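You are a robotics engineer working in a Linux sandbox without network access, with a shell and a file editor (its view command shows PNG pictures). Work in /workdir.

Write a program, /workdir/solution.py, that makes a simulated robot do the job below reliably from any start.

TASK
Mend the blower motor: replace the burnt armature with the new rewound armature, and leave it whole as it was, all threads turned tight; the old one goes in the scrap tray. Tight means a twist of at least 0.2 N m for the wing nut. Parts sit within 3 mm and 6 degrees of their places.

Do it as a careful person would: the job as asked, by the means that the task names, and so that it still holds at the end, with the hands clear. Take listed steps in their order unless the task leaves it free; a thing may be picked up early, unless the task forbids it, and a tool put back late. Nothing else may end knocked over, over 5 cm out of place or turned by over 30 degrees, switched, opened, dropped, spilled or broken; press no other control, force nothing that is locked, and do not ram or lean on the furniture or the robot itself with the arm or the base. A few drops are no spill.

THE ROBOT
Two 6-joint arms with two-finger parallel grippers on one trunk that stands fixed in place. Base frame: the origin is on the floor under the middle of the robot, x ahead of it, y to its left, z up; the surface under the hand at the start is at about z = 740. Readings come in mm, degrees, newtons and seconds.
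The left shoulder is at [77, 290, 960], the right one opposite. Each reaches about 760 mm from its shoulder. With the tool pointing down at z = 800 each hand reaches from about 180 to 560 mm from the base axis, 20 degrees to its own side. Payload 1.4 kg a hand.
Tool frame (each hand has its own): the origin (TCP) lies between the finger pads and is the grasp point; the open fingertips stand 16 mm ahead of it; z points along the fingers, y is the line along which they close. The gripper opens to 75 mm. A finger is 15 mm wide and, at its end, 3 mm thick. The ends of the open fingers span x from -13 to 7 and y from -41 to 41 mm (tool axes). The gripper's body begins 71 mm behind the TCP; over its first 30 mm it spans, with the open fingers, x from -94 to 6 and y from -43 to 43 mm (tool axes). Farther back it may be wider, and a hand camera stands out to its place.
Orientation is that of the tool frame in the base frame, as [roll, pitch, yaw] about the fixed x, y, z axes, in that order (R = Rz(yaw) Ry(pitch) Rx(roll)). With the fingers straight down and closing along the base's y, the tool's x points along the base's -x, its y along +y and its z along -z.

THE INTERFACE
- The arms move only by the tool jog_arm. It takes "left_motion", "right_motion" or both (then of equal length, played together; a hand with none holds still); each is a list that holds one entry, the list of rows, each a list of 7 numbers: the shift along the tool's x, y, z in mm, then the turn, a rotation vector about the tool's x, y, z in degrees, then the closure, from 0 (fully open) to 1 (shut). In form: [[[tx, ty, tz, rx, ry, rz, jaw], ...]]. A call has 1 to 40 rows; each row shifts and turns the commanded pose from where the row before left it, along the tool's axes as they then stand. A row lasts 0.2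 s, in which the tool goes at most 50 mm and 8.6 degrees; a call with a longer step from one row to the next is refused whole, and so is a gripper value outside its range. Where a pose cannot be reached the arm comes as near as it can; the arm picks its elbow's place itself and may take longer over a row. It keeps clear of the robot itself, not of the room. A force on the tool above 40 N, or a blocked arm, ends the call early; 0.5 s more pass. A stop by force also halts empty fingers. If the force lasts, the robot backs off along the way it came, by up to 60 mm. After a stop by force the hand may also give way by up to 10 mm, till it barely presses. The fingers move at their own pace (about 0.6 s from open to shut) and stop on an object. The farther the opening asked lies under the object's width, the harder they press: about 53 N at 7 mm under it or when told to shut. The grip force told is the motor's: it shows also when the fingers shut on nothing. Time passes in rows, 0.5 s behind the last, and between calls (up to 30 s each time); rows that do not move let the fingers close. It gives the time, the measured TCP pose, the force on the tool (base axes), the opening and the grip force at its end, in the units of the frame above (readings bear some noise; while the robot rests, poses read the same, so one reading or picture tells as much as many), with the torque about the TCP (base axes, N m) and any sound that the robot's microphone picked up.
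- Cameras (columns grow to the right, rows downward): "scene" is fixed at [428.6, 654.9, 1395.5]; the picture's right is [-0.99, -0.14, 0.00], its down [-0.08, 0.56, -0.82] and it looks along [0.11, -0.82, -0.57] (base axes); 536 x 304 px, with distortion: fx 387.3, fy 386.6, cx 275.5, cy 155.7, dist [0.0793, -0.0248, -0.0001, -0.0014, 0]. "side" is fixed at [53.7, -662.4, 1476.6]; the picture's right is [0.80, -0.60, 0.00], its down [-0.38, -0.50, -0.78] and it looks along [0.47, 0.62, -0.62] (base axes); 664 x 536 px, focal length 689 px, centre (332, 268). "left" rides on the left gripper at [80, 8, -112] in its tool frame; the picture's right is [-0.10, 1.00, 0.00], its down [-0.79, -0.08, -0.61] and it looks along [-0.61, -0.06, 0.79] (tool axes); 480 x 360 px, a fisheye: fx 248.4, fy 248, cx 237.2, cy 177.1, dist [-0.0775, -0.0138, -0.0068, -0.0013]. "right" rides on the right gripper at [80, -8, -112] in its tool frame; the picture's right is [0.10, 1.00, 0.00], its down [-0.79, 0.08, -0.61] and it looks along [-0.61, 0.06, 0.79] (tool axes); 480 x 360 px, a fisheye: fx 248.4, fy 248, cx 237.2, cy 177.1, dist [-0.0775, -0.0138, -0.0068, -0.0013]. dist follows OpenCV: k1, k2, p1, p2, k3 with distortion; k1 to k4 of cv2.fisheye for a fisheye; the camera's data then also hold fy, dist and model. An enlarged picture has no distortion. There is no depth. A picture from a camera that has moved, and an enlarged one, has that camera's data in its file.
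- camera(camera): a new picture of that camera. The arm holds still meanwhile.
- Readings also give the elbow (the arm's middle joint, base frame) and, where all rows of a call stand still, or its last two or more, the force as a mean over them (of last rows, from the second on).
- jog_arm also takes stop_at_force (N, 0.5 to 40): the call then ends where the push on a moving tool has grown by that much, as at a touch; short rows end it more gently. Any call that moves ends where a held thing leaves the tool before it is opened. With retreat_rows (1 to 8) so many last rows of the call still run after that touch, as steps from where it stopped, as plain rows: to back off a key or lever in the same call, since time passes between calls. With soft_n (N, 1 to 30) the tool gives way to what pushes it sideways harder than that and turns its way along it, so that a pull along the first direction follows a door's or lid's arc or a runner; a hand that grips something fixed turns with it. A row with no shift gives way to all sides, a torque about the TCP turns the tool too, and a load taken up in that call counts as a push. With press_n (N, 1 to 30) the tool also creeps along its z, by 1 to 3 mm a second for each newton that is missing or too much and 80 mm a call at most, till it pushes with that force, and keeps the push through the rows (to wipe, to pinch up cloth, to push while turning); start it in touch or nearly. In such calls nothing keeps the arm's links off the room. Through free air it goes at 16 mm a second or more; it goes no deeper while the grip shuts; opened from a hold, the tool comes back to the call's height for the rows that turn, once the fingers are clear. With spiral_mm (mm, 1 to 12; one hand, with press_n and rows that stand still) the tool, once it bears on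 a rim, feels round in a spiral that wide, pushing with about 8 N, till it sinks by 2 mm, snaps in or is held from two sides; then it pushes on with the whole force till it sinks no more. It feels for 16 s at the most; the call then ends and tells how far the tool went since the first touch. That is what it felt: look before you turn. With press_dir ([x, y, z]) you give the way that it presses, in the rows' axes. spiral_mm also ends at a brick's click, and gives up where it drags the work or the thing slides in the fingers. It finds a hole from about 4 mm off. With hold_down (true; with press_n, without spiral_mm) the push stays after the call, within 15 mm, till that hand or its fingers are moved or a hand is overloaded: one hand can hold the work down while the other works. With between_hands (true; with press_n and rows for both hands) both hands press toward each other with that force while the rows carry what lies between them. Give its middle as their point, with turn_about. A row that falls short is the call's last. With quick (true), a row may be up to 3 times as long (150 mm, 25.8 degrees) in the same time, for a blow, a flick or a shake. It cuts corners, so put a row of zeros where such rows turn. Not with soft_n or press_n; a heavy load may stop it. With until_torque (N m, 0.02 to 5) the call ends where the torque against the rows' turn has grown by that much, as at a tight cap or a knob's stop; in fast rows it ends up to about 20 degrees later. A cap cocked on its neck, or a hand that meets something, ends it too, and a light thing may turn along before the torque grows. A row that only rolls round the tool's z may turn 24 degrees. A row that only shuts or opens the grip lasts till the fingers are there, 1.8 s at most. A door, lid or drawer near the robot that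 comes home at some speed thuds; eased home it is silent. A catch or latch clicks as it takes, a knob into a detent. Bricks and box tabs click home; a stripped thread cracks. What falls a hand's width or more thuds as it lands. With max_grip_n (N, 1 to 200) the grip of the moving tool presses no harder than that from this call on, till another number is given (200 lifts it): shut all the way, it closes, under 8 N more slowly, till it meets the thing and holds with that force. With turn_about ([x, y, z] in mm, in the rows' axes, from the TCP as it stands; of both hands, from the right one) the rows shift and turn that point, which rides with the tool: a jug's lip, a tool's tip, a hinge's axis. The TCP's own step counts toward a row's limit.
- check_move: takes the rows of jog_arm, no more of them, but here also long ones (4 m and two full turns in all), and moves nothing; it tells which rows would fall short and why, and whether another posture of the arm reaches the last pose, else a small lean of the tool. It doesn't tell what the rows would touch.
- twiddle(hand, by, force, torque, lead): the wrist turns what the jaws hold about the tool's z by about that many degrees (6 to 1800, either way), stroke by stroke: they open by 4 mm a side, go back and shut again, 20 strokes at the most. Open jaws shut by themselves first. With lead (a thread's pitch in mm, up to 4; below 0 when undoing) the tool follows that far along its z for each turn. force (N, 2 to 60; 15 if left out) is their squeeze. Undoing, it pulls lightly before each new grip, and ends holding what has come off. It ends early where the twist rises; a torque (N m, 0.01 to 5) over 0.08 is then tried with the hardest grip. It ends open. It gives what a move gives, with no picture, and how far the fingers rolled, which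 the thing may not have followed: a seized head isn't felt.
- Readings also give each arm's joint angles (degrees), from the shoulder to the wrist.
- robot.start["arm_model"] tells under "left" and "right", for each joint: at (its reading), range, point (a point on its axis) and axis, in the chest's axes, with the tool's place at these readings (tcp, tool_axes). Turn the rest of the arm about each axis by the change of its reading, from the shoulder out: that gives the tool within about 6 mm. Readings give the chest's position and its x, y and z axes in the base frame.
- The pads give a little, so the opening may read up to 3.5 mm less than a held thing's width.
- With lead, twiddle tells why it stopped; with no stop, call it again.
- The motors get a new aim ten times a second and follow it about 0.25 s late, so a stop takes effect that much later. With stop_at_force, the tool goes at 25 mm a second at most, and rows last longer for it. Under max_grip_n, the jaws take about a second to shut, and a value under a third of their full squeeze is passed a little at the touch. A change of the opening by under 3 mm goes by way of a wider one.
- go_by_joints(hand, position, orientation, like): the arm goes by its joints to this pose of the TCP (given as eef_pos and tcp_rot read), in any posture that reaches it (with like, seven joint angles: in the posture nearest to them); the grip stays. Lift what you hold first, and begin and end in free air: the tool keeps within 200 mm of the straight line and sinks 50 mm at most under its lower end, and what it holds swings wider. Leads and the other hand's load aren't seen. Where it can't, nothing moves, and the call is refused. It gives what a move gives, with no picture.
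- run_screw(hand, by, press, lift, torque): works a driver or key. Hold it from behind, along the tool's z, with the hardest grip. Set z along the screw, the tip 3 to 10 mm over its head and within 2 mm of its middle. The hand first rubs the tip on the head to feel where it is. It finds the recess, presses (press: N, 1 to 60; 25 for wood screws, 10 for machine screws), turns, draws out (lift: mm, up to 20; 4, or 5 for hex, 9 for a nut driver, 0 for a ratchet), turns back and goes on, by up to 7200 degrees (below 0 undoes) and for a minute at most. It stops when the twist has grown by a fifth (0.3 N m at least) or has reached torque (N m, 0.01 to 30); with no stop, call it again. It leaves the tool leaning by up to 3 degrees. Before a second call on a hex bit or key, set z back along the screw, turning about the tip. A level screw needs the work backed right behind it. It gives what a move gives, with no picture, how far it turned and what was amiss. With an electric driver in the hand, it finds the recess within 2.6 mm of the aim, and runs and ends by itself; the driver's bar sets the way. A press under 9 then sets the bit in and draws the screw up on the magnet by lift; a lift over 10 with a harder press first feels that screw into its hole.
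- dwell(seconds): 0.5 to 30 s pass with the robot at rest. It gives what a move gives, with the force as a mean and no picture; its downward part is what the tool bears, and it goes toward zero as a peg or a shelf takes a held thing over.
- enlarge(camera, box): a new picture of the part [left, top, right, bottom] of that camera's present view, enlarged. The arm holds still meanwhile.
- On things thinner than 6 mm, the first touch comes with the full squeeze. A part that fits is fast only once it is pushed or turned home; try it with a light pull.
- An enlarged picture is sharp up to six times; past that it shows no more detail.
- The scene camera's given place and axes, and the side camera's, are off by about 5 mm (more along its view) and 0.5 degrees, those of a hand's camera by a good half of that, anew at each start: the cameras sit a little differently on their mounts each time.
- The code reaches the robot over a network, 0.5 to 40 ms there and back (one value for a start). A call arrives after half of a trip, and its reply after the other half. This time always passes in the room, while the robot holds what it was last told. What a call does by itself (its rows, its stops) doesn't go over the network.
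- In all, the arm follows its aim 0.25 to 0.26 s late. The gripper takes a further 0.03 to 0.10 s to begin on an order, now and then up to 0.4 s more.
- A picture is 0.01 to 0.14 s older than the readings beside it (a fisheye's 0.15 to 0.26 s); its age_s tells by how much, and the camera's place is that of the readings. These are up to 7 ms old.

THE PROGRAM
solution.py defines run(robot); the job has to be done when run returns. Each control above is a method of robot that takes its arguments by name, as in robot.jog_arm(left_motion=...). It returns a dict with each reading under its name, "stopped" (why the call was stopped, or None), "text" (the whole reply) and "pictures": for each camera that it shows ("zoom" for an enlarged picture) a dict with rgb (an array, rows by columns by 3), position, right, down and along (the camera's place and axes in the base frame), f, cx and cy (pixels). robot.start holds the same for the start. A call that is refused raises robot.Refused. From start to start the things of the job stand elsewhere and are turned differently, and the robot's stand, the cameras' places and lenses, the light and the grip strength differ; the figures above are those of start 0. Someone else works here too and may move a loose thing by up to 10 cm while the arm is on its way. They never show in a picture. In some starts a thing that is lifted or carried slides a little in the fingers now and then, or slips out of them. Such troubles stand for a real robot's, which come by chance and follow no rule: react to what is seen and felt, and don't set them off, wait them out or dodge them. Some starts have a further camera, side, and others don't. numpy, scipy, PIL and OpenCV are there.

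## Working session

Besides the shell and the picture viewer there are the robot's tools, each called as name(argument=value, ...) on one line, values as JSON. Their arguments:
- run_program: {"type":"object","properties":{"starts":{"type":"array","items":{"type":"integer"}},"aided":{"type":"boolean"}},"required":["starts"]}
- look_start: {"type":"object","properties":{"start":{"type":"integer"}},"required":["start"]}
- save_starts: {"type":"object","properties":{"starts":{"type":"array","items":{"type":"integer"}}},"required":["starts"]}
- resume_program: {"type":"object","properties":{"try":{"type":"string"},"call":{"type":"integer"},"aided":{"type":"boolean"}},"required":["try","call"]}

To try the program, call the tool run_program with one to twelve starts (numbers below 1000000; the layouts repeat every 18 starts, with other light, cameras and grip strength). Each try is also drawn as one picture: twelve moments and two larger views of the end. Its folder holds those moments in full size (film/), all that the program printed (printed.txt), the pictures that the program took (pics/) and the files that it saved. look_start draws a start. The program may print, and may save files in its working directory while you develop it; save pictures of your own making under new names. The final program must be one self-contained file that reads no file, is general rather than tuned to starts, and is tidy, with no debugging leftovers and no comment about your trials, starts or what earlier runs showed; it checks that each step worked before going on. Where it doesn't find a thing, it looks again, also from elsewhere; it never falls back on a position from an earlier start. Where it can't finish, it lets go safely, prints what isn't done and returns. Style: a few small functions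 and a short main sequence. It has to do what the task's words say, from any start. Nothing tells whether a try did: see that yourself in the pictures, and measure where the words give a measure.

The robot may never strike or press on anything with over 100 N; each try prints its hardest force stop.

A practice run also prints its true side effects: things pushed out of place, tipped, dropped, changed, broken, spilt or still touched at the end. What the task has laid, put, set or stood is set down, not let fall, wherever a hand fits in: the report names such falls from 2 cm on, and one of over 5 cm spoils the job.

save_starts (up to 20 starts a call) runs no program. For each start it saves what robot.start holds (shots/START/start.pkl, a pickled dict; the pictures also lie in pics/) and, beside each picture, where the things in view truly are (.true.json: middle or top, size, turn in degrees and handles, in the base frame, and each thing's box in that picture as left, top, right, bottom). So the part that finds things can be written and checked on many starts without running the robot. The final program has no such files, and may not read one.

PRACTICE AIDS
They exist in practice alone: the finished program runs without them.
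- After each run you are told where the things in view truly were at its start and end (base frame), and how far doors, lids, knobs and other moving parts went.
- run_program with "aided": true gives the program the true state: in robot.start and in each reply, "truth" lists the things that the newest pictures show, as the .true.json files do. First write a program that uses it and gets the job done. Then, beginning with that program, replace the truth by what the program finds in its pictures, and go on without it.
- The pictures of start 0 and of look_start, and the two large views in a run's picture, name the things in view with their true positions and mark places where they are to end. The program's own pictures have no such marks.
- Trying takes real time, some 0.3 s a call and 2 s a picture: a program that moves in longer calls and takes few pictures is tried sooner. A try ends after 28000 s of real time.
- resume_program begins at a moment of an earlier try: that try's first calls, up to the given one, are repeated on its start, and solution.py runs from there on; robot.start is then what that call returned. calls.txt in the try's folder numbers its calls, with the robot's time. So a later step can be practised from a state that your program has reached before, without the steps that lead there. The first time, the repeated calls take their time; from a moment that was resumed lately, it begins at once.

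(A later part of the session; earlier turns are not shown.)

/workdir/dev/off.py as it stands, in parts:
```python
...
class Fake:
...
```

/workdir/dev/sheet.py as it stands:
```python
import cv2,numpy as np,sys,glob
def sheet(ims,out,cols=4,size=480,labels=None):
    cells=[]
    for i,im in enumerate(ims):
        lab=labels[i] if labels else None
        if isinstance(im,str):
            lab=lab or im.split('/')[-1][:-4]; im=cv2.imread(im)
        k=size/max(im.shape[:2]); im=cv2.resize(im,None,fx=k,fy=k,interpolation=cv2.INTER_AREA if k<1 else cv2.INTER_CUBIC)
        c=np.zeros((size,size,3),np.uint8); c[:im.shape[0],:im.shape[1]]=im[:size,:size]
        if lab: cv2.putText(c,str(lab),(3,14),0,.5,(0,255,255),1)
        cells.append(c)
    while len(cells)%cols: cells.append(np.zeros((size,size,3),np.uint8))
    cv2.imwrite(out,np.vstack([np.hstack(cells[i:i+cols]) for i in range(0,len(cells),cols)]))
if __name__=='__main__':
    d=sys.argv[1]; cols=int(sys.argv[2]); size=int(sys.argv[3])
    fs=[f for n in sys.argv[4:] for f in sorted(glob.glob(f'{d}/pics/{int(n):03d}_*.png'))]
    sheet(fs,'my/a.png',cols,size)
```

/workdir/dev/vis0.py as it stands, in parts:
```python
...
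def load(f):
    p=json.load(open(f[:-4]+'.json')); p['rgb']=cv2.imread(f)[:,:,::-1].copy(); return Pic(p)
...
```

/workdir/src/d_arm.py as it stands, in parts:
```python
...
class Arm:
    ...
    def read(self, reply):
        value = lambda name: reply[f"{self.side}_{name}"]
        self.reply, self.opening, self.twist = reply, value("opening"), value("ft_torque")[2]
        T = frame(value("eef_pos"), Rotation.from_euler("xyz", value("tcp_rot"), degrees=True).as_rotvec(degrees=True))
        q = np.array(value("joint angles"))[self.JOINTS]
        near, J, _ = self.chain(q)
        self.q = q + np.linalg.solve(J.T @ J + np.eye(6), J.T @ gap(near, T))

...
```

```bash
cd /workdir; cat src/d_arm.py src/e_bench.py
```

```text
# ---------------------------------------------------------------- the arms

class Arm:
    """One arm. Joint angles q are those of the readings; true(q) tells where the tool then really is."""
    JOINTS = [0, 1, 3, 4, 5, 6]
    MID = np.array([25, 45, 60, 60, 90, 0.])
    # How far a command has to lead each joint before friction lets it move.
    STICK = np.array([.15, .65, .45, .4, .27, .33])
    STIFFNESS = np.array([1.4, 1.4, 1.4, .175, .175, .175])  # N m per degree
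    # Spread of the reading errors: pose in base axes, pose in tool axes, joint offsets, sag per N m.
    DOUBT = np.r_[5, 5, 5, 2, 2, 2, 2, 2, 2, 1, 1, 1, [2] * 6, 0, .2, .2, .5, .5, .5]

    def __init__(self, robot, side):
        self.robot, self.side, self.outward = robot, side, 1 if side == "left" else -1
        start = robot.start
        model = start["arm_model"][side]
        chest = frame(start["chest position"]) @ from_axes(start["chest axes"])
        self.zero, self.range, points, axes = (np.array(model[k])[self.JOINTS] for k in ("at", "range", "point", "axis"))
        self.range[2, 0] = 20
        self.points, self.axes = apply(chest, points), axes @ chest[:3, :3].T / norm(axes, axis=1)[:, None]
        self.tool = chest @ frame(model["tcp"]) @ from_axes(model["tool_axes"])
        self.errors, self.load, self.weight = np.zeros(len(self.DOUBT)), None, 0
        self.read(start)
        self.command, self.bias, self.jaw = self.chain(self.q)[0], np.zeros(6), min(self.opening, 75)
        self.lens = lens = start["pictures"][side]
        self.mount = inv(self.pose) @ frame(lens["position"]) @ from_axes([lens[k] for k in ("right", "down", "along")])
        self.looked_from, self.knows_mount = self.q, False

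    def chain(self, q):
        """Tool pose, Jacobian and weight torques of the faultless arm."""
        turns = frame(turn=(q - self.zero)[..., None] * self.axes)
        turns[..., :3, 3] = self.points - (turns[..., :3, :3] @ self.points[..., None])[..., 0]
        for j in range(1, 6):
            turns[..., j, :, :] = turns[..., j - 1, :, :] @ turns[..., j, :, :]
        T = turns[..., 5, :, :] @ self.tool
        points = (turns[..., :3, :3] @ self.points[..., None])[..., 0] + turns[..., :3, 3]
        axes = (turns[..., :3, :3] @ self.axes[..., None])[..., 0]
        J = np.concatenate([np.radians(np.cross(axes, T[..., None, :3, 3] - points)), axes], -1).swapaxes(-1, -2)
        masses = ((points[..., 2:3, :], 2), (points[..., 3:4, :], 3), (apply(T, np.array([[-45, 0, -140.]])), 6))
        torque = sum((np.cross(at - points, (0, 0, -.01)) * axes).sum(-1) * (np.arange(6) < n) for at, n in masses)
        return T, J, torque

    def true(self, q, torque=None):
        e = self.errors
        bent = q + e[12:18] + e[18:24] * (self.chain(q)[2] if torque is None else torque)
        return moved(self.chain(bent)[0] @ frame(e[6:9], e[9:12]), e[:6])

    @property
    def pose(self):
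        return self.true(self.q)

    @property
    def sensitivity(self):
        """How the true pose changes with the reading errors."""
        T, J, torque = self.chain(self.q)
        return np.hstack([np.eye(6), np.kron(np.eye(2), T[:3, :3]), J, J * torque])

    def solve(self, T):
        """Joint angles that bring the tool truly to T, or near; and how far inside their range they lie (-1: short)."""
        q = np.broadcast_to(self.MID, T.shape[:-2] + (6,))
        weight = np.array([1, 1, 1, 4, 4, 4])
        for _ in range(12):
            _, J, torque = self.chain(q)
            J, miss = J * weight[:, None], gap(self.true(q, torque), T) * weight
            step = np.linalg.solve(J.swapaxes(-1, -2) @ J + .01 * np.eye(6), J.swapaxes(-1, -2) @ miss[..., None])[..., 0]
            q = np.clip(q + step / np.maximum(1, abs(step).max(-1, keepdims=True) / 30), *(self.range + [1, -1]).T)
        return q, np.where(norm(miss, axis=-1) < 1, abs(q[..., None] - self.range).min((-1, -2)), -1)

    def trace(self, poses):
        path, ease = self.solve(poses)
        if np.min(ease) < 0:
            raise Trouble(f"the {self.side} arm cannot follow a path")
        return path

    def line(self, T, mm=20, degrees=6):
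        """Joint angles along the straight line to T, a row apart."""
        start = self.pose
        step = gap(start, T)
        rows = int(max(norm(step[:3]) / mm, norm(step[3:]) / degrees)) + 1
        return self.trace(moved(start, np.outer(np.arange(1, rows + 1) / rows, step)))

    def climb(self, T, level):
        """Joint angles that raise the tool from T to a level: straight up while it can, then from the shoulder."""
        path, ease = self.solve(up(np.arange(0, max(level - T[2, 3], 0) + 1, 10)) @ T)
        for i in np.flatnonzero(np.minimum.accumulate(ease[1:]) < 3):
            path[i + 1] = path[i] - (0, 1.1, 0, 0, 0, 0)
        return path

    def read(self, reply):
        value = lambda name: reply[f"{self.side}_{name}"]
        self.reply, self.opening, self.twist = reply, value("opening"), value("ft_torque")[2]
        T = frame(value("eef_pos"), Rotation.from_euler("xyz", value("tcp_rot"), degrees=True).as_rotvec(degrees=True))
        q = np.array(value("joint angles"))[self.JOINTS]
        near, J, _ = self.chain(q)
        self.q = q + np.linalg.solve(J.T @ J + np.eye(6), J.T @ gap(near, T))

    def send(self, commands, jaw=None, **options):
        """Play the commanded joint angles, a row each where that is allowed; then set the fingers."""
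        rows = []
        for T in self.chain(np.array(commands))[0]:
            step = gap(self.command, T)
            parts = int(max(norm(step[:3]) / 49, norm(step[3:]) / (25 if options.get("quick") else 8.5))) + 1
            for _ in range(parts):
                before, self.command = self.command, moved(self.command, step / parts)
                rows.append([*gap(np.eye(4), inv(before) @ self.command).tolist(), 1 - self.jaw / 75])
        if jaw is not None:
            self.jaw = jaw
            rows.append([0] * 6 + [1 - jaw / 75])
        for i in range(0, len(rows), 40):
            self.read(self.robot.jog_arm(**{self.side + "_motion": [rows[i:i + 40]]}, **options))
            if self.reply["stopped"]:
                self.command = self.chain(self.q)[0]
                break

    def holding(self, q):
        """The command that keeps the soft joints at q, with the weight that they bear."""
        if not self.weight:
            return q + self.bias
        T, J, _ = self.chain(q)
        lever = T[..., :3, :3] @ apply(self.load.place, self.load.shape.middle[None])[0]
        rises = np.degrees(J[..., 2, :]) + np.cross(J[..., 3:, :].swapaxes(-1, -2), lever[..., None, :])[..., 2]
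        return q + self.bias + self.weight * rises / 1000 / self.STIFFNESS

    def follow(self, path, free=True, relax=True, urge=0, **options):
        """Lead the joints along a path; in free air, learn from where they stop."""
        before = self.q
        steps = np.diff(np.vstack([before, path]), axis=0)
        ways = np.zeros_like(steps)
        for i, step in enumerate(steps):
            ways[i] = np.where(abs(step) > .02, np.sign(step), ways[i - 1] * (i > 0))
        commands = self.holding(path) + ways * (self.STICK + urge)
        self.send([*commands, commands[-1]] + [self.holding(path[-1])] * relax, **options)
        if free and not self.reply["stopped"]:
            self.bias += np.clip(path[-1] - self.q, -.5, .5) * .5 * (abs(self.q - before) > .15)

    def settle(self, T, within=1.0, tries=6):
        """Bring the tool to T through free air."""
        q, urge = self.trace(T), np.zeros(6)
        lever = norm(self.chain(q)[1][:3], axis=0) + 1
        for _ in range(tries):
            if norm(gap(self.pose, T) * [1, 1, .5, .5, .5, .5]) < within:
                return
            before, aim = self.q, np.where(abs(q - self.q) * lever > .3 * within, q, self.q)
            self.follow(aim[None], urge=urge)
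            urge = (urge + .15) * (abs(self.q - before) < abs(aim - before) / 3)

    def grip(self, opening):
        self.send([self.holding(self.q)], opening)

    @property
    def hand(self):
        return [Thing("fingers", fingers(round(self.opening)), self.pose), Thing("palm", PALM, self.pose)]

    def look(self, points, margin=10):
        """An enlarged picture of the points from the hand's camera."""
        eye, lens = self.pose @ self.mount, self.lens
        seen = apply(inv(eye), points)
        radius = norm(seen[:, :2], axis=1)[:, None] + 1e-9
        angle = np.minimum(np.arctan2(radius, seen[:, 2:]), 1.1)
        pixels = np.clip(seen[:, :2] / radius * angle * (1 + lens["dist"][0] * angle ** 2) * lens["f"], -165, 165)
        half = np.clip(np.ptp(pixels, axis=0).max() / 2 + margin, 35, 165)
        middle = np.clip((pixels.min(0) + pixels.max(0)) / 2, half - 165, 165 - half) + [lens["cx"], lens["cy"]]
        box = np.clip(np.r_[middle - half, middle + half].round(), 0, np.tile(np.shape(lens["rgb"])[1::-1], 2))
        return Picture(self.robot.enlarge(camera=self.side, box=box.astype(int).tolist())["pictures"]["zoom"], eye)


# ---------------------------------------------------------------- what is where

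STANDING = spread(12, 12, .3, .1, .1, 6)
WANDER = spread(.4, .4, .4, .1, .1, .1)
GOOD_FIT = .55


class Bench:
    """The things on the table and the arms. One Kalman filter places both from what the hands' cameras see."""

    def __init__(self, robot):
        self.arms = [Arm(robot, "left"), Arm(robot, "right")]
        self.motor, self.rest, self.tray = Thing("motor", STATOR), Thing("rest", REST), Thing("scrap tray", TRAY)
        self.leaflet, self.new = Thing("leaflet", LEAFLET), Thing("new armature", ARMATURE)
        self.old = Thing("burnt armature", ARMATURE, up(BEARING_Z), self.motor)
        self.bridge = Thing("brush bridge", BRIDGE, up(BRIDGE_Z), self.motor)
        self.nuts = [Thing("wing nut", NUT, frame((0, STUD_Y * s, NUT_Z), (0, 0, 90)), self.motor) for s in SIDES]
        self.things = [self.motor, self.rest, self.tray, self.leaflet, self.new, self.old, self.bridge, *self.nuts]
        sizes = [len(Arm.DOUBT)] * 2 + [6] * len(self.things)
        self.slots = {owner: slice(end - size, end) for owner, size, end in zip(self.arms + self.things, sizes, np.cumsum(sizes))}
        self.cov = np.diag(np.r_[Arm.DOUBT, Arm.DOUBT, np.zeros(6 * len(self.things))] ** 2)

    def others(self, *but):
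        return [thing for thing in self.things if thing.place is not None and thing not in but]

    def stand(self, thing, pose, doubt=STANDING):
        """Note that a thing now stands by itself, about there."""
        thing.put(pose)
        slot = self.slots[thing]
        self.cov[slot], self.cov[:, slot] = 0, 0
        self.cov[slot, slot] = doubt

    def look(self, arm, *things, margin=10):
        first = slice(self.slots[arm].start, self.slots[arm].start + 6)
        self.cov[first, first] += WANDER * min(1 + norm(arm.q - arm.looked_from) / 15, 6)
        arm.looked_from = arm.q
        return arm.look(np.vstack([thing.corners for thing in things]), margin)

    def link(self, arm, thing):
        """How the thing's seen place about the TCP depends on all errors."""
        H = np.zeros((6, len(self.cov)))
        H[:, self.slots[arm]], H[:, self.slots[thing]] = -arm.sensitivity, np.eye(6)
        H[:3, self.slots[thing]][:, 3:] = np.radians(np.cross(np.eye(3), arm.pose[:3, 3] - thing.pose[:3, 3])).T
        return H

    def sight(self, arm, thing, picture):
        """Fit a thing that stands by itself, and correct all beliefs by it. Tells whether it was there."""
        H = self.link(arm, thing)
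        doubt = H @ self.cov @ H.T
        step, score, info = fit(picture, thing.shape, thing.pose, self.others(thing) + arm.hand, 4 * doubt, arm.pose[:3, 3])
        note("sight", thing.name, step, round(score, 2), np.sqrt(np.diag(doubt)))
        if score < GOOD_FIT:
            snap("miss", picture, self.others(), arm.hand)
            return False
        gain = self.cov @ H.T @ inv(doubt + .3 * inv(info + 1e-4 * np.eye(6)))
        self.cov -= gain @ H @ self.cov
        self.cov = (self.cov + self.cov.T) / 2
        for owner, slot in self.slots.items():
            if owner in self.arms:
                owner.errors += gain[slot] @ step
            elif owner.place is not None and not owner.base:
                owner.place = moved(owner.place, gain[slot] @ step)
        picture.eye = arm.pose @ arm.mount
        return True

    def refine(self, arm, thing, picture, doubt, pivot=None):
        """Fit a thing that rides on a base. Tells whether it was there."""
        pivot = thing.pose[:3, 3] if pivot is None else pivot
        step, score, _ = fit(picture, thing.shape, thing.pose, self.others(thing) + arm.hand, doubt, pivot)
        if score >= GOOD_FIT:
            thing.put(about(pivot, step) @ thing.pose, thing.base)
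        note("refine", thing.name, step, round(score, 2), "place", gap(np.eye(4), thing.place))
        snap("refine", picture, self.others(), arm.hand)
        return score >= GOOD_FIT

    def calibrate(self, arm):
        """Find how the hand's camera sits, from where it sees the fingers."""
        tips, palm = arm.hand
        picture = arm.look(apply(arm.pose, block((-25, 7), (-48, 48), (-25, 16))))
        step, score, _ = fit(picture, tips.shape, tips.pose, [palm], spread(3, 3, 3, .3, .3, .3), tips.pose[:3, 3])
        note("mount", arm.side, step, score)
        if score > .7:
            arm.mount, arm.knows_mount = inv(moved(tips.pose, step)) @ picture.eye, True

    def clearance(self, points, *but):
        """How far each set of points keeps from the table and from the things."""
        least = np.minimum(points[..., 2] - TABLE, FAR)
        for thing in self.others(*but):
            berth = 15 if thing.shape in (ARMATURE, LEAFLET) and not thing.base else 0
            least = np.minimum(least, thing.shape.distance(apply(inv(thing.pose), points)) - berth)
        return least.min(-1)

    def room(self, tools, opening, load=None, hold=None, but=()):
        """The clearance of a hand, and of the load that it holds so, at these tool poses."""
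        points = [shape.surface for shape in (fingers(round(opening)), PALM, WRIST)]
        if load:
            points.append(apply(load.place if hold is None else hold, load.shape.surface))
        return self.clearance(apply(tools, np.vstack(points)), load, *but)

    def travel(self, arm, T):
        """Take the hand, and its load, to T: up, across and down, as high as it takes to keep clear of things."""
        arm.trace(T)
        ends = np.array([arm.pose, T])
        best = (-np.inf, None)
        for level in np.arange(min(*ends[:, 2, 3], 1040), 1080, 35):
            going, coming = (arm.climb(end, level) for end in ends)
            across = np.linspace(going[-1], coming[-1], int(norm(going[-1] - coming[-1]) / 2) + 2)
            legs = [going[1:], across[1:], coming[::-1][1:]]
            tools = arm.true(np.vstack([arm.q, *legs]))
            room = self.room(tools, arm.opening, arm.load)
            needed = (room[[0, -1]] - 2 + .1 * norm(tools[:, None, :3, 3] - ends[:, :3, 3], axis=2)).min(1).clip(max=20)
            best = max(best, ((room - needed).min(), legs), key=lambda way: way[0])
            if best[0] >= 0:
                break
        note("travel", arm.side, T[:3, 3], "level", round(level), "spare", best[0].round(1), room[[0, -1]])
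        if best[0] < -8:
            raise Trouble("no clear way")
        for leg in filter(len, best[1]):
            arm.follow(leg[::-3][::-1])
            if arm.reply["stopped"]:
                raise Trouble(arm.reply["stopped"])
```

```bash
cd /workdir; cat src/f_handle.py src/g_nuts.py src/i_job.py
```

```text
# ---------------------------------------------------------------- picking up and putting down

def grips(point, pad, yaws, leans):
    """Tool poses, in a thing's frame, that bring the tool's point pad to the thing's point."""
    yaws, leans = (a.ravel() for a in np.meshgrid(yaws, leans))
    return pointing(point, yaws, leans) @ frame(np.negative(pad))


AROUND, BOTH_WAYS = spin(np.arange(0, 360, 15)), spin(np.array([0, 180]))
TIP_PAD, TIP_Z, HUB_PAD, HUB_Z = (-1.5, 0, 9), 13.5, (2.5, 0, 13), 7.5
Handling = namedtuple("Handling", "alike grips width opening weight")
HANDLING = {
    ARMATURE: Handling(AROUND, grips((0, 0, 97), (0, 0, 9), [0], np.arange(10, 91, 10)), 7.5, 36, 4),
    BRIDGE: Handling(BOTH_WAYS, grips((0, 0, 13.5), (2, 0, 13.5), np.arange(0, 180, 15), np.arange(5, 41, 5)), 20.5, 40, 0),
    NUT: Handling(BOTH_WAYS, grips((0, 0, TIP_Z), TIP_PAD, [90], np.arange(-30, 66, 5)), 30.6, 48, 0)}
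BACK = frame((0, 0, -45))


def rise(bench, thing, pose):
    """How far a thing has to rise from a pose to be clear of all else."""
    heights = np.arange(20, 121, 5)
    room = bench.clearance(apply(up(heights) @ pose, thing.shape.surface), thing)
    return heights[np.argmax(room >= min(15, room.max()))]


def merits(bench, arm, thing, poses, grips):
    """For each pose and grip: how easily the arm brings the thing there, or takes it from there."""
    tools = poses[:, None] @ grips
    ease = arm.solve(np.array([tools, tools @ BACK, up(rise(bench, thing, poses[0])) @ tools]))[1].min(0)
    return np.where(ease > 4, ease.clip(max=25) - 12 * tools[..., 2, 2] - 4 * tools[..., 0, 0], -np.inf)


def handiest(bench, thing, poses, grip, merit):
    """The best of the poses at which the hand has room, with its merit."""
    way_in = frame(np.outer(np.linspace(0, 1, 4), BACK[:3, 3]))
    for i in np.argsort(-merit)[:np.isfinite(merit).sum()]:
        if bench.room(poses[i] @ grip @ way_in, HANDLING[thing.shape].opening, but=[thing]).min() > 0:
            return poses[i], merit[i]
    return None, -np.inf


def plan(bench, thing, targets, arms=None, grips=None):
    """An arm and a grip that can take the thing to one of the targets, and the pose to take it in; or None."""
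    grips = HANDLING[thing.shape].grips if grips is None else grips
    starts, options, best = thing.pose @ HANDLING[thing.shape].alike, [], (-np.inf, None)
    for arm in arms or bench.arms:
        taking, giving = (merits(bench, arm, thing, poses, grips) for poses in (starts, targets))
        options += [(min(take.max(), give.max()), arm, grip, take, give) for grip, take, give in zip(grips, taking.T, giving.T)]
    for hope, arm, grip, take, give in sorted(options, key=lambda option: -option[0]):
        if hope > best[0]:
            start, merit = handiest(bench, thing, starts, grip, take)
            if merit > best[0]:
                merit = min(merit, handiest(bench, thing, targets, grip, give)[1])
                best = max(best, (merit, (arm, grip, start)), key=lambda way: way[0])
    note("plan", thing.name, best[1] and (best[1][0].side, round(best[0] - 16), "lean", round(np.degrees(np.arccos(-best[1][1][2, 2])))))
    return best[1]


def see(bench, arm, thing):
    """Look at a thing that stands on the table or sits in another."""
    picture = bench.look(arm, thing, thing.base or thing, margin=15)
    if not bench.sight(arm, thing.base or thing, picture):
        raise Trouble(f"the {(thing.base or thing).name} is not where it was")
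    if thing.base and not bench.refine(arm, thing, picture, spread(.7, .7, 1.5, 1.5, 1.5, 10)):
        raise Trouble(f"the {thing.name} is not in the {thing.base.name}")


def check_hold(bench, arm, picture=None):
    """Find how the load sits in the fingers."""
    thing = arm.load
    picture = picture or bench.look(arm, thing)
    doubt = spread(2, .5, 2, 1, 3, 2, axes=arm.pose)
    if arm.opening < 2 or not any(bench.refine(arm, thing, picture, k * doubt, arm.pose[:3, 3]) for k in (1, 9)):
        raise Trouble(f"the {thing.name} is not in the hand")


def lift(bench, arm):
    thing = arm.load
    top = up(rise(bench, thing, thing.pose)) @ arm.pose
    arm.follow(arm.line(top, 6), free=False)
    state(arm, "lifted", top)
    arm.settle(top, 4, 3)
    check_hold(bench, arm)


def pick(bench, thing, arm, grip, start):
    how = HANDLING[thing.shape]
    thing.put(start, thing.base)
    turned = start @ grip
    tool = lambda: min(thing.pose @ how.alike @ grip, key=lambda T: norm(gap(T, turned)[3:]))
    arm.grip(how.opening)
    bench.travel(arm, tool() @ BACK)
    see(bench, arm, thing)
    arm.follow(arm.line(tool() @ up(-10), 10))
    see(bench, arm, thing)
    arm.settle(tool(), 1.2)
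    state(arm, "at grip", tool())
    arm.grip(0)
    state(arm, "shut", tool())
    if abs(arm.opening - how.width) > 3:
        raise Trouble(f"missed the {thing.name}")
    thing.put(thing.pose, arm)
    arm.load, arm.weight = thing, how.weight
    lift(bench, arm)


def lower(bench, arm, base, places, hover=None, slack=4):
    """Bring the load down to the handiest of the places (in the base's frame), and tell which that is.

    Where it has to enter something, it is aimed closely at the height hover, and must get to within slack of the place."""
    thing = arm.load
    grip, targets = inv(thing.place), base.pose @ places
    merit = merits(bench, arm, thing, targets, grip[None])[:, 0] - .02 * norm(gap(thing.pose, targets)[:, 3:], axis=1)
    target = handiest(bench, thing, targets, grip, merit)[0]
    if target is None:
        raise Trouble(f"no way to put the {thing.name} down")
    place = inv(base.pose) @ target
    note("lower", thing.name, "tool z", (target @ grip)[:3, 2], "y", (target @ grip)[:3, 1], "axis", target[:3, 2])
    tool = lambda height: up(height) @ base.pose @ place @ inv(thing.place)

    def aim():
        picture = bench.look(arm, thing, base)
        if not bench.sight(arm, base, picture):
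            raise Trouble(f"the {base.name} is not where it was")
        check_hold(bench, arm, picture)
        note("  aim", gap(tool(0), arm.pose))

    bench.travel(arm, tool(rise(bench, thing, target)))
    aim()
    for _ in range(5):
        if hover:
            arm.follow(arm.line(tool(hover), 5))
            arm.settle(tool(hover), 1.5)
            aim()
            arm.settle(tool(hover), .9)
            state(arm, "hover", tool(0))
        arm.follow(arm.line(tool(-6), 4), free=False, relax=False)
        state(arm, "down", tool(0))
        if gap(tool(0), arm.pose)[2] < slack or not hover:
            return place
    raise Trouble(f"the {thing.name} does not go home")


def let_go(arm):
    """Leave the load to what it rests on, and draw the hand back."""
    thing, arm.load, arm.weight = arm.load, None, 0
    arm.send([arm.holding(arm.q)] * 3, HANDLING[thing.shape].opening)
    state(arm, "opened")
    arm.follow(arm.line(arm.pose @ BACK, 10))


# ---------------------------------------------------------------- the wing nuts

PITCH, FREE_Z = 1.0, 104.9
TIGHT = .48  # N m as the wrist reads it, its own friction included


def heading(T):
    return np.degrees(np.arctan2(T[..., 1, 0], T[..., 0, 0]))


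class Wrench:
    """Turns a nut on its stud stroke by stroke, gripping its wing tips or, a quarter turn on, its hub."""

    def __init__(self, bench, nut):
        self.bench, self.nut, self.tips = bench, nut, True
        self.stud = frame((0, SIDES[bench.nuts.index(nut)] * STUD_Y, 0))
        yaws, options = np.arange(-240, 241, 5.), []
        for arm in bench.arms:
            for self.lean in range(5, 41, 5):
                tools = self.tool(yaws, np.array([[NUT_Z], [STUD_TOP + 25]]), True)
                ease = arm.solve(tools)[1].min(0)
                ease[ease > 0] *= bench.room(tools[0, ease > 0], 45, but=[nut]) > 0
                for sweep in (90, 180):
                    least = minimum_filter1d(ease, sweep // 5 + 3, mode="constant")
                    if least.max() > 4:
                        options.append((min(least.max(), 20) + sweep / 5 - self.lean / 2, arm, self.lean, sweep, yaws[least.argmax()]))
        if not options:
            raise Trouble("no arm can turn the wing nut")
        _, self.arm, self.lean, self.sweep, self.middle = max(options, key=lambda option: option[0])
        note("wrench", self.arm.side, self.lean, self.sweep, self.middle, round(_ - self.sweep / 5 + self.lean / 2))

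    def tool(self, yaw, height, tips):
        point = np.multiply.outer(height + (TIP_Z if tips else HUB_Z), (0, 0, 1))
        return self.bench.motor.pose @ self.stud @ pointing(point, yaw, self.lean) @ frame(np.negative(TIP_PAD if tips else HUB_PAD))

    @property
    def height(self):
        return self.nut.place[2, 3]

    @property
    def yaw(self):
        return self.middle + (heading(inv(self.bench.motor.pose) @ self.arm.pose) - self.middle) % 360 - 180

    def swing(self, end, tips, climb=0, step=15, **options):
        start = self.yaw
        yaws = np.linspace(start, end, int(abs(end - start) / (step + .5)) + 2)[1:]
        self.arm.follow(self.arm.trace(self.tool(yaws, self.height + climb * (yaws - start) / 360, tips)), quick=step > 8, **options)

    def next_grip(self, way):
        """The yaw of the grip that allows the longest stroke this way round, and whether it is on the tips."""
        end = self.middle + way * self.sweep / 2
        across = heading(self.nut.place) + 90
        yaw = end - way * (self.sweep + 4 - (way * (across - end) + 4) % self.sweep)
        return yaw, abs((yaw - across + 90) % 180 - 90) < 45

    def come(self, way):
        """Bring the open hand over the nut and down round it."""
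        yaw = self.next_grip(way)[0]
        self.arm.grip(45)
        self.bench.travel(self.arm, self.tool(yaw, self.height, True) @ BACK)
        see(self.bench, self.arm, self.nut)
        self.arm.follow(self.arm.line(self.tool(yaw, self.height + 8, True), 10))
        see(self.bench, self.arm, self.nut)

    def grasp(self, way, look):
        arm = self.arm
        yaw, self.tips = self.next_grip(way)
        self.swing(yaw, self.tips)
        if look:
            see(self.bench, arm, self.nut)
        for higher in (0, 1.5, .5):
            tool = self.tool(yaw, self.height + higher, self.tips)
            arm.settle(tool, 2 if self.tips else 1.3)
            arm.grip(0)
            if abs(arm.opening - (30.6 if self.tips else 12.3)) < 1.5:
                return
            state(arm, f"bad grasp {yaw:.0f} {self.tips} z {self.height:.2f}", tool)
            arm.grip(45)
            see(self.bench, arm, self.nut)
        raise Trouble("missed the wing nut")

    def turn(self, by, **options):
        """Turn the gripped nut; tells how far it went."""
        before = self.yaw
        self.swing(before + by, self.tips, PITCH, free=False, **options)
        went = self.yaw - before
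        self.nut.place = self.stud @ frame((0, 0, max(self.height + PITCH * went / 360, NUT_Z))) @ spin(heading(self.nut.place) + went)
        return went

    def stroke(self, way, **options):
        return self.turn(self.middle + way * self.sweep / 2 - self.yaw, **options)

    def comes_off(self):
        """Pull lightly, and tell whether the nut came along."""
        arm, before = self.arm, self.arm.pose
        arm.follow(arm.line(up(13) @ before, 4), free=False, relax=False)
        state(arm, "pull", before)
        if (arm.pose - before)[2, 3] > 5:
            self.nut.place, self.nut.base, arm.load = inv(before) @ self.nut.pose, arm, self.nut
            return True
        arm.send([arm.holding(arm.q)])
        return False


def unscrew(bench, nut):
    """Ends with the nut lifted in the hand of the arm that is returned."""
    wrench = Wrench(bench, nut)
    wrench.come(1)
    for count in range(60):
        wrench.grasp(1, look=count % 4 == 1)
        wrench.stroke(1)
        if wrench.height > FREE_Z - .45 and wrench.comes_off():
            lift(bench, wrench.arm)
            return wrench.arm
        wrench.arm.grip(45)
    raise Trouble("a wing nut does not come off")


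def start_nut(bench, nut):
    """Take a nut from the table, set it on its stud and give it a first turn."""
    wrench = Wrench(bench, nut)
    grip = grips((0, 0, TIP_Z), TIP_PAD, [90], [wrench.lean])
    target = wrench.tool(wrench.middle + wrench.sweep / 2, FREE_Z, True) @ inv(grip)
    way = plan(bench, nut, target, [wrench.arm], grip)
    if not way:
        raise Trouble("no way to take up a wing nut")
    pick(bench, nut, *way)
    place = lower(bench, wrench.arm, bench.motor, inv(bench.motor.pose) @ target, hover=6, slack=1.2)
    nut.place, nut.base, wrench.arm.load = place, bench.motor, None
    wrench.stroke(-1)
    wrench.arm.grip(45)
    return wrench


def tighten(wrench):
    """Run a nut down its stud until the wrist feels the twist."""
    arm, end = wrench.arm, wrench.middle - wrench.sweep / 2
    for count in range(60):
        wrench.grasp(-1, look=count % 4 == 0)
        if wrench.height > NUT_Z + .65 + wrench.sweep / 360:
            wrench.stroke(-1)
        twists = [0]
        while wrench.yaw > end + 3 and min(twists[-2:]) < TIGHT:
            wrench.turn(-min(np.clip((TIGHT - twists[-1]) * 45, 6, 20), wrench.yaw - end + 3), step=5, relax=False)
            twists.append(arm.twist)
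        note("twists", np.array(twists), round(wrench.height, 2))
        arm.grip(45)
        if min(twists[-2:]) >= TIGHT:
            arm.follow(arm.line(arm.pose @ BACK, 10))
            see(wrench.bench, arm, wrench.nut)
            if wrench.height > NUT_Z + 1:
                raise Trouble("a wing nut jams before it is down")
            return
    raise Trouble("a wing nut does not get tight")


# ---------------------------------------------------------------- the job

HOLES = (frame([(0, 45 * s, 8) for s in SIDES])[:, None] @ AROUND).reshape(-1, 4, 4)


def resting(shape, turn, floor=0):
    """The solid turned so, with its middle over the origin and its lowest point on the floor."""
    turned = turn @ frame(-shape.middle)
    return up(floor - apply(turned, shape.corners)[..., 2].min(-1)) @ turned


IN_TRAY = resting(ARMATURE, np.array([spin(yaw) @ frame(turn=(tilt, 0, 0)) @ spin(roll) for tilt in (80, 60, -60, -80)
                                      for yaw in range(-40, 41, 20) for roll in range(0, 360, 45)]), 4)


def bare_spot(bench, thing):
    """Upright poses on a bare piece of the table near the motor, in the motor's frame."""
    middle = bench.motor.pose[:2, 3]
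    spots = middle + np.mgrid[-170:171:20, -170:251:20].reshape(2, -1).T
    room = np.min([norm(spots[:, None] - other.corners[:, :2], axis=2).min(1) - 80 * (other.shape is ARMATURE and not other.base)
                   for other in bench.others(thing)], 0) - np.ptp(thing.shape.corners[:, :2]) / 2
    cost = norm(spots - middle - (-110, 50), axis=1) + 20 * (30 - room).clip(0) + 1000 * (spots[:, 0] < 290)
    return inv(bench.motor.pose) @ frame((*spots[cost.argmin()], TABLE)) @ resting(thing.shape, AROUND)


def set_aside(bench, arm):
    thing = arm.load
    place = lower(bench, arm, bench.motor, bare_spot(bench, thing))
    bench.stand(thing, bench.motor.pose @ place, spread(2, 2, .3, .1, .1, 4))
    let_go(arm)
    see(bench, arm, thing)


def take(bench, thing, targets):
    way = plan(bench, thing, targets)
    if not way:
        raise Trouble(f"no way to move the {thing.name}")
    make_way(bench, way[0])
    pick(bench, thing, *way)
    return way[0]


def seat(bench, thing, base, places, hover):
    arm = take(bench, thing, base.pose @ places)
    thing.place, thing.base = lower(bench, arm, base, places, hover), base
    let_go(arm)
    see(bench, arm, thing)


def scrap(bench):
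    old, tray = bench.old, bench.tray
    if not plan(bench, old, tray.pose @ IN_TRAY):
        seat(bench, old, bench.rest, HOLES, 18)
        dump(bench, "rest.pkl")
    arm = take(bench, old, tray.pose @ IN_TRAY)
    old.place, old.base = lower(bench, arm, tray, IN_TRAY), tray
    snap("tray", bench.look(arm, old, tray), bench.others(), arm.hand)
    let_go(arm)
    snap("tray", bench.look(arm, old, tray), bench.others(), arm.hand)


def make_way(bench, arm):
    for other in bench.arms:
        home = pointing((270, 300 * other.outward, 1020), 0, 10)
        if other is not arm and norm(gap(other.pose, home)) > 30:
            bench.travel(other, home)
    if arm and not arm.knows_mount:
        arm.grip(75)
        bench.calibrate(arm)


def mend(bench):
    for k, nut in enumerate(bench.nuts):
        if nut.base:
            set_aside(bench, unscrew(bench, nut))
        dump(bench, f"nut{k}.pkl")
    if bench.bridge.base:
        set_aside(bench, take(bench, bench.bridge, bench.motor.pose @ bare_spot(bench, bench.bridge)))
    dump(bench, "bridge.pkl")
    scrap(bench)
    dump(bench, "scrap.pkl")
    seat(bench, bench.new, bench.motor, up(BEARING_Z) @ AROUND, 38)
    dump(bench, "new.pkl")
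    seat(bench, bench.bridge, bench.motor, up(BRIDGE_Z) @ BOTH_WAYS, 36)
    dump(bench, "bridge2.pkl")
    for nut in bench.nuts:
        tighten(start_nut(bench, nut))
    make_way(bench, None)
```

```bash
cd /workdir; cat dev/dbg.py dev/x12.py dev/x14.py dev/dry.py dev/off.py dev/lg.sh dev/blob.sh dev/col.py
```

```text
import pickle, time, os
np.set_printoptions(precision=2, suppress=True, linewidth=170)
def draw(picture, things, scale=1.5, hide=()):
    im=cv2.resize(np.ascontiguousarray(picture.rgb[:,:,::-1]),None,fx=scale,fy=scale,interpolation=cv2.INTER_CUBIC)
    for k,t in enumerate(things):
        if (t.shape.stuff=="vague").all(): continue
        uv=(picture.outline(t.shape,t.pose,[o for o in list(things)+list(hide) if o is not t],3)[1]+.5)*scale-.5
        for p in uv: cv2.circle(im,(int(p[0]*8),int(p[1]*8)),5,[(0,255,0),(255,0,255),(255,255,0),(0,0,255),(0,255,255)][k%5],-1,cv2.LINE_AA,3)
    return im
LOG=open("log.txt","w") if os.path.exists("solution.py") and not os.path.exists("src") else None
def say(*a):
    print(*a,file=LOG,flush=True)
COUNT=[0]
def snap(tag,picture,things,hide=()):
    COUNT[0]+=1; cv2.imwrite(f"v{COUNT[0]:03d}_{tag}.jpg",draw(picture,things,1.25,hide))
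def state(A,tag="",T=None):
    r=A.reply; h=A.side
    say(f"#{len(CALLS)} {r['t']:.0f}s",tag,"at",A.pose[:3,3],"" if T is None else gap(T,A.pose),"F",r[h+"_force"],"M",r[h+"_ft_torque"],"o",A.opening,r[h+"_grasp_force"],"q",A.q.round(0).astype(int),"b",A.bias)
def truth(robot):
    t=robot.start["truth"]; t=t["things"] if isinstance(t,dict) else t
    return {x["name"]:x for x in t}

CALLS=[]
class Spy:
    def __init__(s,robot):
        s.r=robot; s.start=robot.start; s.Refused=robot.Refused; s.f=open("calls.pkl","wb")
        pickle.dump({**s.start,"pictures":{k:{**p,"rgb":np.shape(p["rgb"])} for k,p in s.start.get("pictures",{}).items()}},open("start0.pkl","wb"))
    def __getattr__(s,name):
        def call(**kw):
            r=getattr(s.r,name)(**kw); CALLS.append(name)
            pickle.dump((name,kw,{k:v for k,v in r.items() if k!="pictures"}),s.f); s.f.flush()
            odd=[l for l in r["text"].split("\n") if not l.startswith(("t:","left_","right_","chest ","left joints allow","right joints allow","truth"))]
            if odd and name not in ("enlarge","camera","check_move"): say("   !!",len(CALLS),name,odd)
            return r
        return call
note=say
def aided_start(robot,bench):
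    t=truth(robot); M=frame((*t["brush bridge"]["centre"][:2],TABLE))
    bench.stand(bench.motor,M); bench.stand(bench.rest,M@frame((-2,-220,0))); bench.stand(bench.tray,M@frame((18,-420,0)))
    c=t["rewound armature"]["centre"]; bench.stand(bench.new,frame((c[0],c[1],c[2]-56)))
    if "leaflet" in t: bench.stand(bench.leaflet,frame((*t["leaflet"]["centre"][:2],TABLE),(0,0,t["leaflet"]["yaw"]+90)))
def dump(bench,name="bench.pkl"):
    owners=bench.arms+bench.things
    d={"cov":bench.cov,"calls":len(CALLS),"arms":[{k:getattr(a,k) for k in ("errors","command","bias","jaw","weight","mount","knows_mount","looked_from")}|{"load":a.load and owners.index(a.load)} for a in bench.arms],
       "things":[(t.place,t.base and owners.index(t.base)) for t in bench.things]}
    pickle.dump(d,open(name,"wb")); say("DUMP",name,len(CALLS))
def restore(bench,blob):
    d=pickle.loads(blob); owners=bench.arms+bench.things; bench.cov=d["cov"]
    for a,v in zip(bench.arms,d["arms"]):
        for k,x in v.items(): setattr(a,k,x)
        if a.load is not None: a.load=owners[a.load]
    for t,(p,b) in zip(bench.things,d["things"]): t.place=p; t.base=None if b is None else owners[b]
def resumed(robot):
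    now=robot.start; start=pickle.loads(START)
    for p in start["pictures"].values(): p["rgb"]=np.zeros(p["rgb"],np.uint8)
    robot=Spy(robot); robot.start=start; bench=Bench(robot); restore(bench,BLOB)
    r=robot.dwell(seconds=.5); CALLS.extend([0]*pickle.loads(BLOB)["calls"])
    for a in bench.arms: a.read(r)
    return bench

def run(robot):
    robot=Spy(robot); bench=Bench(robot); aided_start(robot,bench); L,R=bench.arms
    m=bench.motor.pose[:3,3]
    bench.travel(R,pointing((380,-250,1040),0,15)); R.grip(75); bench.calibrate(R)
    for t in (bench.tray,bench.rest):
        pic=bench.look(R,t,margin=20); bench.sight(R,t,pic)
    make_way(bench,L)
    bench.travel(L,pointing(m+(-60,20,260),0,20))
    for t in (bench.motor,bench.rest,bench.new):
        pic=bench.look(L,t,margin=20); bench.sight(L,t,pic); say(t.name,gap(np.eye(4),t.pose))
    mend(bench)

def run(robot):
    robot=Spy(robot); bench=Bench(robot); L,R=bench.arms; out=[]
    for arm in bench.arms:
        arm.follow(arm.line(pointing((300,280*arm.outward,1010),0,10),40))
        bench.calibrate(arm)
    for arm in bench.arms:
        for y in (280,90)[:2 if arm is L else 1]:
            arm.follow(arm.line(pointing((380,y*arm.outward,990),0,10),40))
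            pic=arm.look(apply(arm.pose@arm.mount,block((-9,9),(-9,9),(1,))))
            out.append(dict(rgb=pic.rgb,eye=pic.eye,f=pic.focal,cx=pic.centre[0]+.5,cy=pic.centre[1]+.5,side=arm.side,q=arm.q,mount=arm.mount))
        arm.follow(arm.line(pointing((270,300*arm.outward,1020),0,10),40))
    pickle.dump(out,open("survey.pkl","wb"))
"""Kinematic dry run: python dev/dry.py main.py layouts..."""
import sys
exec(open('dev/off.py').read())
exec(compile(open(sys.argv[1]).read(),sys.argv[1],'exec'))
VERB=os.environ.get('V','plan,wrench').split(',')
def say(*a):
    if 'all' in VERB or str(a[0]).strip() in VERB: print('   ',*a)
note=say
def snap(*a,**k): pass
def dump(*a,**k): pass
def state(A,tag="",T=None): say("state",tag,A.pose[:3,3],A.q.round())
Spy=lambda r:r
def fit(picture,shape,pose,others,cov,pivot): return np.zeros(6),.9,np.diag([100.]*6)
class P: eye=None
class Reply(dict): pass
def look(s,points,margin=0):
    p=P(); p.eye=s.pose@s.mount; N['pics']+=1; return p
Arm.look=look
def follow(s,path,jaw=None,free=True,relax=True,**o):
    b=BENCH[0]; N['calls']+=1; N['rows']+=len(path)+4.5
    held=[t for t in b.things if t.place is not None and norm(t.middle-s.pose[:3,3])<45 and s.opening<35 and not s.load]
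    q=path[-1]
    if s.load and s.load.base is s and not relax and o=={}: q=s.trace(up(6)@s.true(q))
    s.twist=.5 if o.get("quick") is False else 0
    s.q=q
    if jaw is not None: s.grip(jaw)
def send(s,c,jaw=None,**o):
    N['calls']+=1; N['rows']+=4
    if jaw is None: return
    s.jaw=s.opening=jaw
    if jaw==0:
        ds=np.linspace(35,0,141)
        for t in BENCH[0].others():
            pts=apply(inv(t.pose)@s.pose,np.array([[(x,d,z) for x in (-4,0,4) for z in (0,4,8,12,15)] for d in ds]))
            hit=t.shape.distance(pts).min(1)<=0
            if hit.any(): s.opening=max(s.opening,2*ds[hit.argmax()]-.8)
Arm.follow=follow; Arm.send=send
BENCH=[None]; init=Bench.__init__
def binit(s,r): init(s,r); BENCH[0]=s
Bench.__init__=binit
import traceback
for n in map(int,sys.argv[2:]):
    r=Fake(n); r.start['truth']=list(true_things(n).values()); N=dict(pics=0,calls=0,rows=0); t0=time.time(); print(n)
    try: run(r)
    except Exception as e: print('  FAILED',repr(e),[(f.name,f.lineno) for f in traceback.extract_tb(e.__traceback__)][1:])
    print('   ',N,round(time.time()-t0),'s')
import glob,json,pickle,sys
for f in sorted(glob.glob('src/[a-z]_*.py'))+['dev/dbg.py']: exec(compile(open(f).read(),f,'exec'))
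from sheet import sheet
class Fake:
    def __init__(s,n): s.start=pickle.load(open(f'shots/{n}/start.pkl','rb'))
def eye_of(d):
    E=frame(d['position']); E[:3,:3]=Rotation.from_matrix(np.array([d['right'],d['down'],d['along']]).T).as_matrix(); return E
def loadpic(f,eye=None):
    d=json.load(open(f[:-4]+'.json')); d['rgb']=cv2.imread(f)[:,:,::-1].copy()
    return Picture(d,eye_of(d))
def true_things(n):
    out={}
    for f in glob.glob(f'shots/{n}/pics/*.true.json'):
        for t in json.load(open(f))['things']: out[t['name']]=t
    return out
def calls(run):
    f=open(f'runs/{run}/calls.pkl','rb'); out=[]
    while 1:
        try: out.append(pickle.load(f))
        except EOFError: return out
#!/bin/sh
sed 's/ q \[.*//; s/  */ /g; s/\[ /[/g; s/ \]/]/g' runs/$1/log.txt | sed -E 's/^(sight.*\] [0-9.]+) \[.*/\1/'
#!/bin/sh
# blob.sh run name [run that has the start] -> dev/blob.py
python3 -c "
import base64,sys,pickle,os,numpy as np
f='runs/${3:-$1}/start0.pkl'
if os.path.exists(f): s=open(f,'rb').read()
else:
    s=pickle.load(open('shots/%s/start.pkl'%'$1'.split('start')[1],'rb'))
    for p in s['pictures'].values(): p['rgb']=np.shape(p['rgb'])
    s=pickle.dumps(s)
print('\nimport base64\nBLOB=base64.b64decode(%r)\nSTART=base64.b64decode(%r)'%(base64.b64encode(open('runs/$1/$2.pkl','rb').read()),base64.b64encode(s)))" > dev/blob.py
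grep "DUMP $2" runs/$1/log.txt
exec(open('dev/off.py').read())
M=np.array([[1,1,1],[1,-1,0],[.5,.5,-1]])*[[1/3],[1],[1]]
rows=[]
for n in (0,1,7,8,9,15):
    col=[]
    for p in pickle.load(open(f'runs/029_start{n}/survey.pkl','rb'))[1:2]:
        L=np.log(cv2.GaussianBlur(p['rgb'].astype(np.float32),(0,0),.7)+10)@M.T
        t=L[30:170].reshape(-1,3); med=np.median(t,0); print(n,med,np.percentile(t-med,[3,97],axis=0).T.ravel())
        d=(L-med)[::-1,::-1][170:420]
        col+=[p['rgb'][::-1,::-1,::-1][170:420]]+[cv2.applyColorMap(np.uint8(np.clip(128+d[...,k]*s,0,255)),cv2.COLORMAP_JET) for k,s in enumerate((128,256,256))]
    rows.append(np.hstack(col))
cv2.imwrite('my/col.jpg',np.vstack(rows[:1]+rows[2:5]))
```

```bash
cd /workdir; export PYTHONPATH=$PYTHONPATH:dev; cat > dev/sv.py <<'E'
exec(open('dev/off.py').read())
rows=[]
for n in (0,7,9,15):
    rows.append(np.hstack([p['rgb'][::-1,::-1,::-1] for p in pickle.load(open(f'runs/029_start{n}/survey.pkl','rb'))]))
cv2.imwrite('my/sv.jpg',np.vstack(rows[:3]))
r=Fake(0); print({k:(v['rgb'].shape,v['f']) for k,v in r.start['pictures'].items()})
import collections
for n in list(range(26)):
    print(n,list(Fake(n).start['pictures']),end='; ')
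E
python3 dev/sv.py; cat shots/0/pics/*scene*.true.json | head -c 2500
```

```text
{'scene': ((304, 536, 3), 387.3), 'right': ((360, 480, 3), 248.4), 'left': ((360, 480, 3), 248.4), 'side': ((536, 664, 3), 688.7)}
0 ['scene', 'right', 'left', 'side']; 1 ['scene', 'right', 'left', 'side']; 2 ['scene', 'right', 'left', 'side']; 3 ['scene', 'right', 'left', 'side']; 4 ['scene', 'right', 'left', 'side']; 5 ['scene', 'right', 'left', 'side']; 6 ['scene', 'right', 'left', 'side']; 7 ['scene', 'right', 'left', 'side']; 8 ['scene', 'right', 'left', 'side']; 9 ['scene', 'right', 'left', 'side']; 10 ['scene', 'right', 'left', 'side']; 11 ['scene', 'right', 'left', 'side']; 12 ['scene', 'right', 'left', 'side']; 13 ['scene', 'right', 'left', 'side']; 14 ['scene', 'right', 'left', 'side']; 15 ['scene', 'right', 'left', 'side']; 16 ['scene', 'right', 'left', 'side']; 17 ['scene', 'right', 'left', 'side']; 18 ['scene', 'right', 'left', 'side']; 19 ['scene', 'right', 'left', 'side']; 20 ['scene', 'right', 'left', 'side']; 21 ['scene', 'right', 'left', 'side']; 22 ['scene', 'right', 'left', 'side']; 23 ['scene', 'right', 'left', 'side']; 24 ['scene', 'right', 'left', 'side']; 25 ['scene', 'right', 'left', 'side']; {"time_s": 0.0, "things": [{"name": "rewound armature", "centre": [634.0, 115.0, 796.0], "size": [45.0, 45.0, 112.0], "yaw": 174.0, "tilt": 0, "foot_top_z": [740.0, 852.0], "box": [196, 222, 220, 264]}, {"name": "brush bridge", "centre": [497.0, 70.0, 831.0], "size": [114.0, 29.0, 32.0], "yaw": -90.0, "tilt": 0, "foot_top_z": [815.0, 847.0], "box": [268, 202, 285, 242]}, {"name": "wing nut", "centre": [497.0, 116.0, 848.0], "size": [32.0, 13.0, 18.0], "yaw": -90.0, "tilt": 0, "foot_top_z": [839.0, 857.0], "box": [271, 224, 278, 238]}, {"name": "wing nut", "centre": [497.0, 24.0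, 848.0], "size": [32.0, 13.0, 18.0], "yaw": -90.0, "tilt": 0, "foot_top_z": [839.0, 857.0], "box": [276, 194, 284, 207]}, {"name": "burnt armature", "centre": [497.0, 70.0, 806.0], "size": [45.0, 45.0, 112.0], "yaw": -90.0, "tilt": 0, "foot_top_z": [750.0, 862.0], "box": [266, 210, 288, 244]}, {"name": "scrap", "top": [515.0, -350.0, 744.0], "size": [154.0, 104.0], "yaw": -90.0}]}
```

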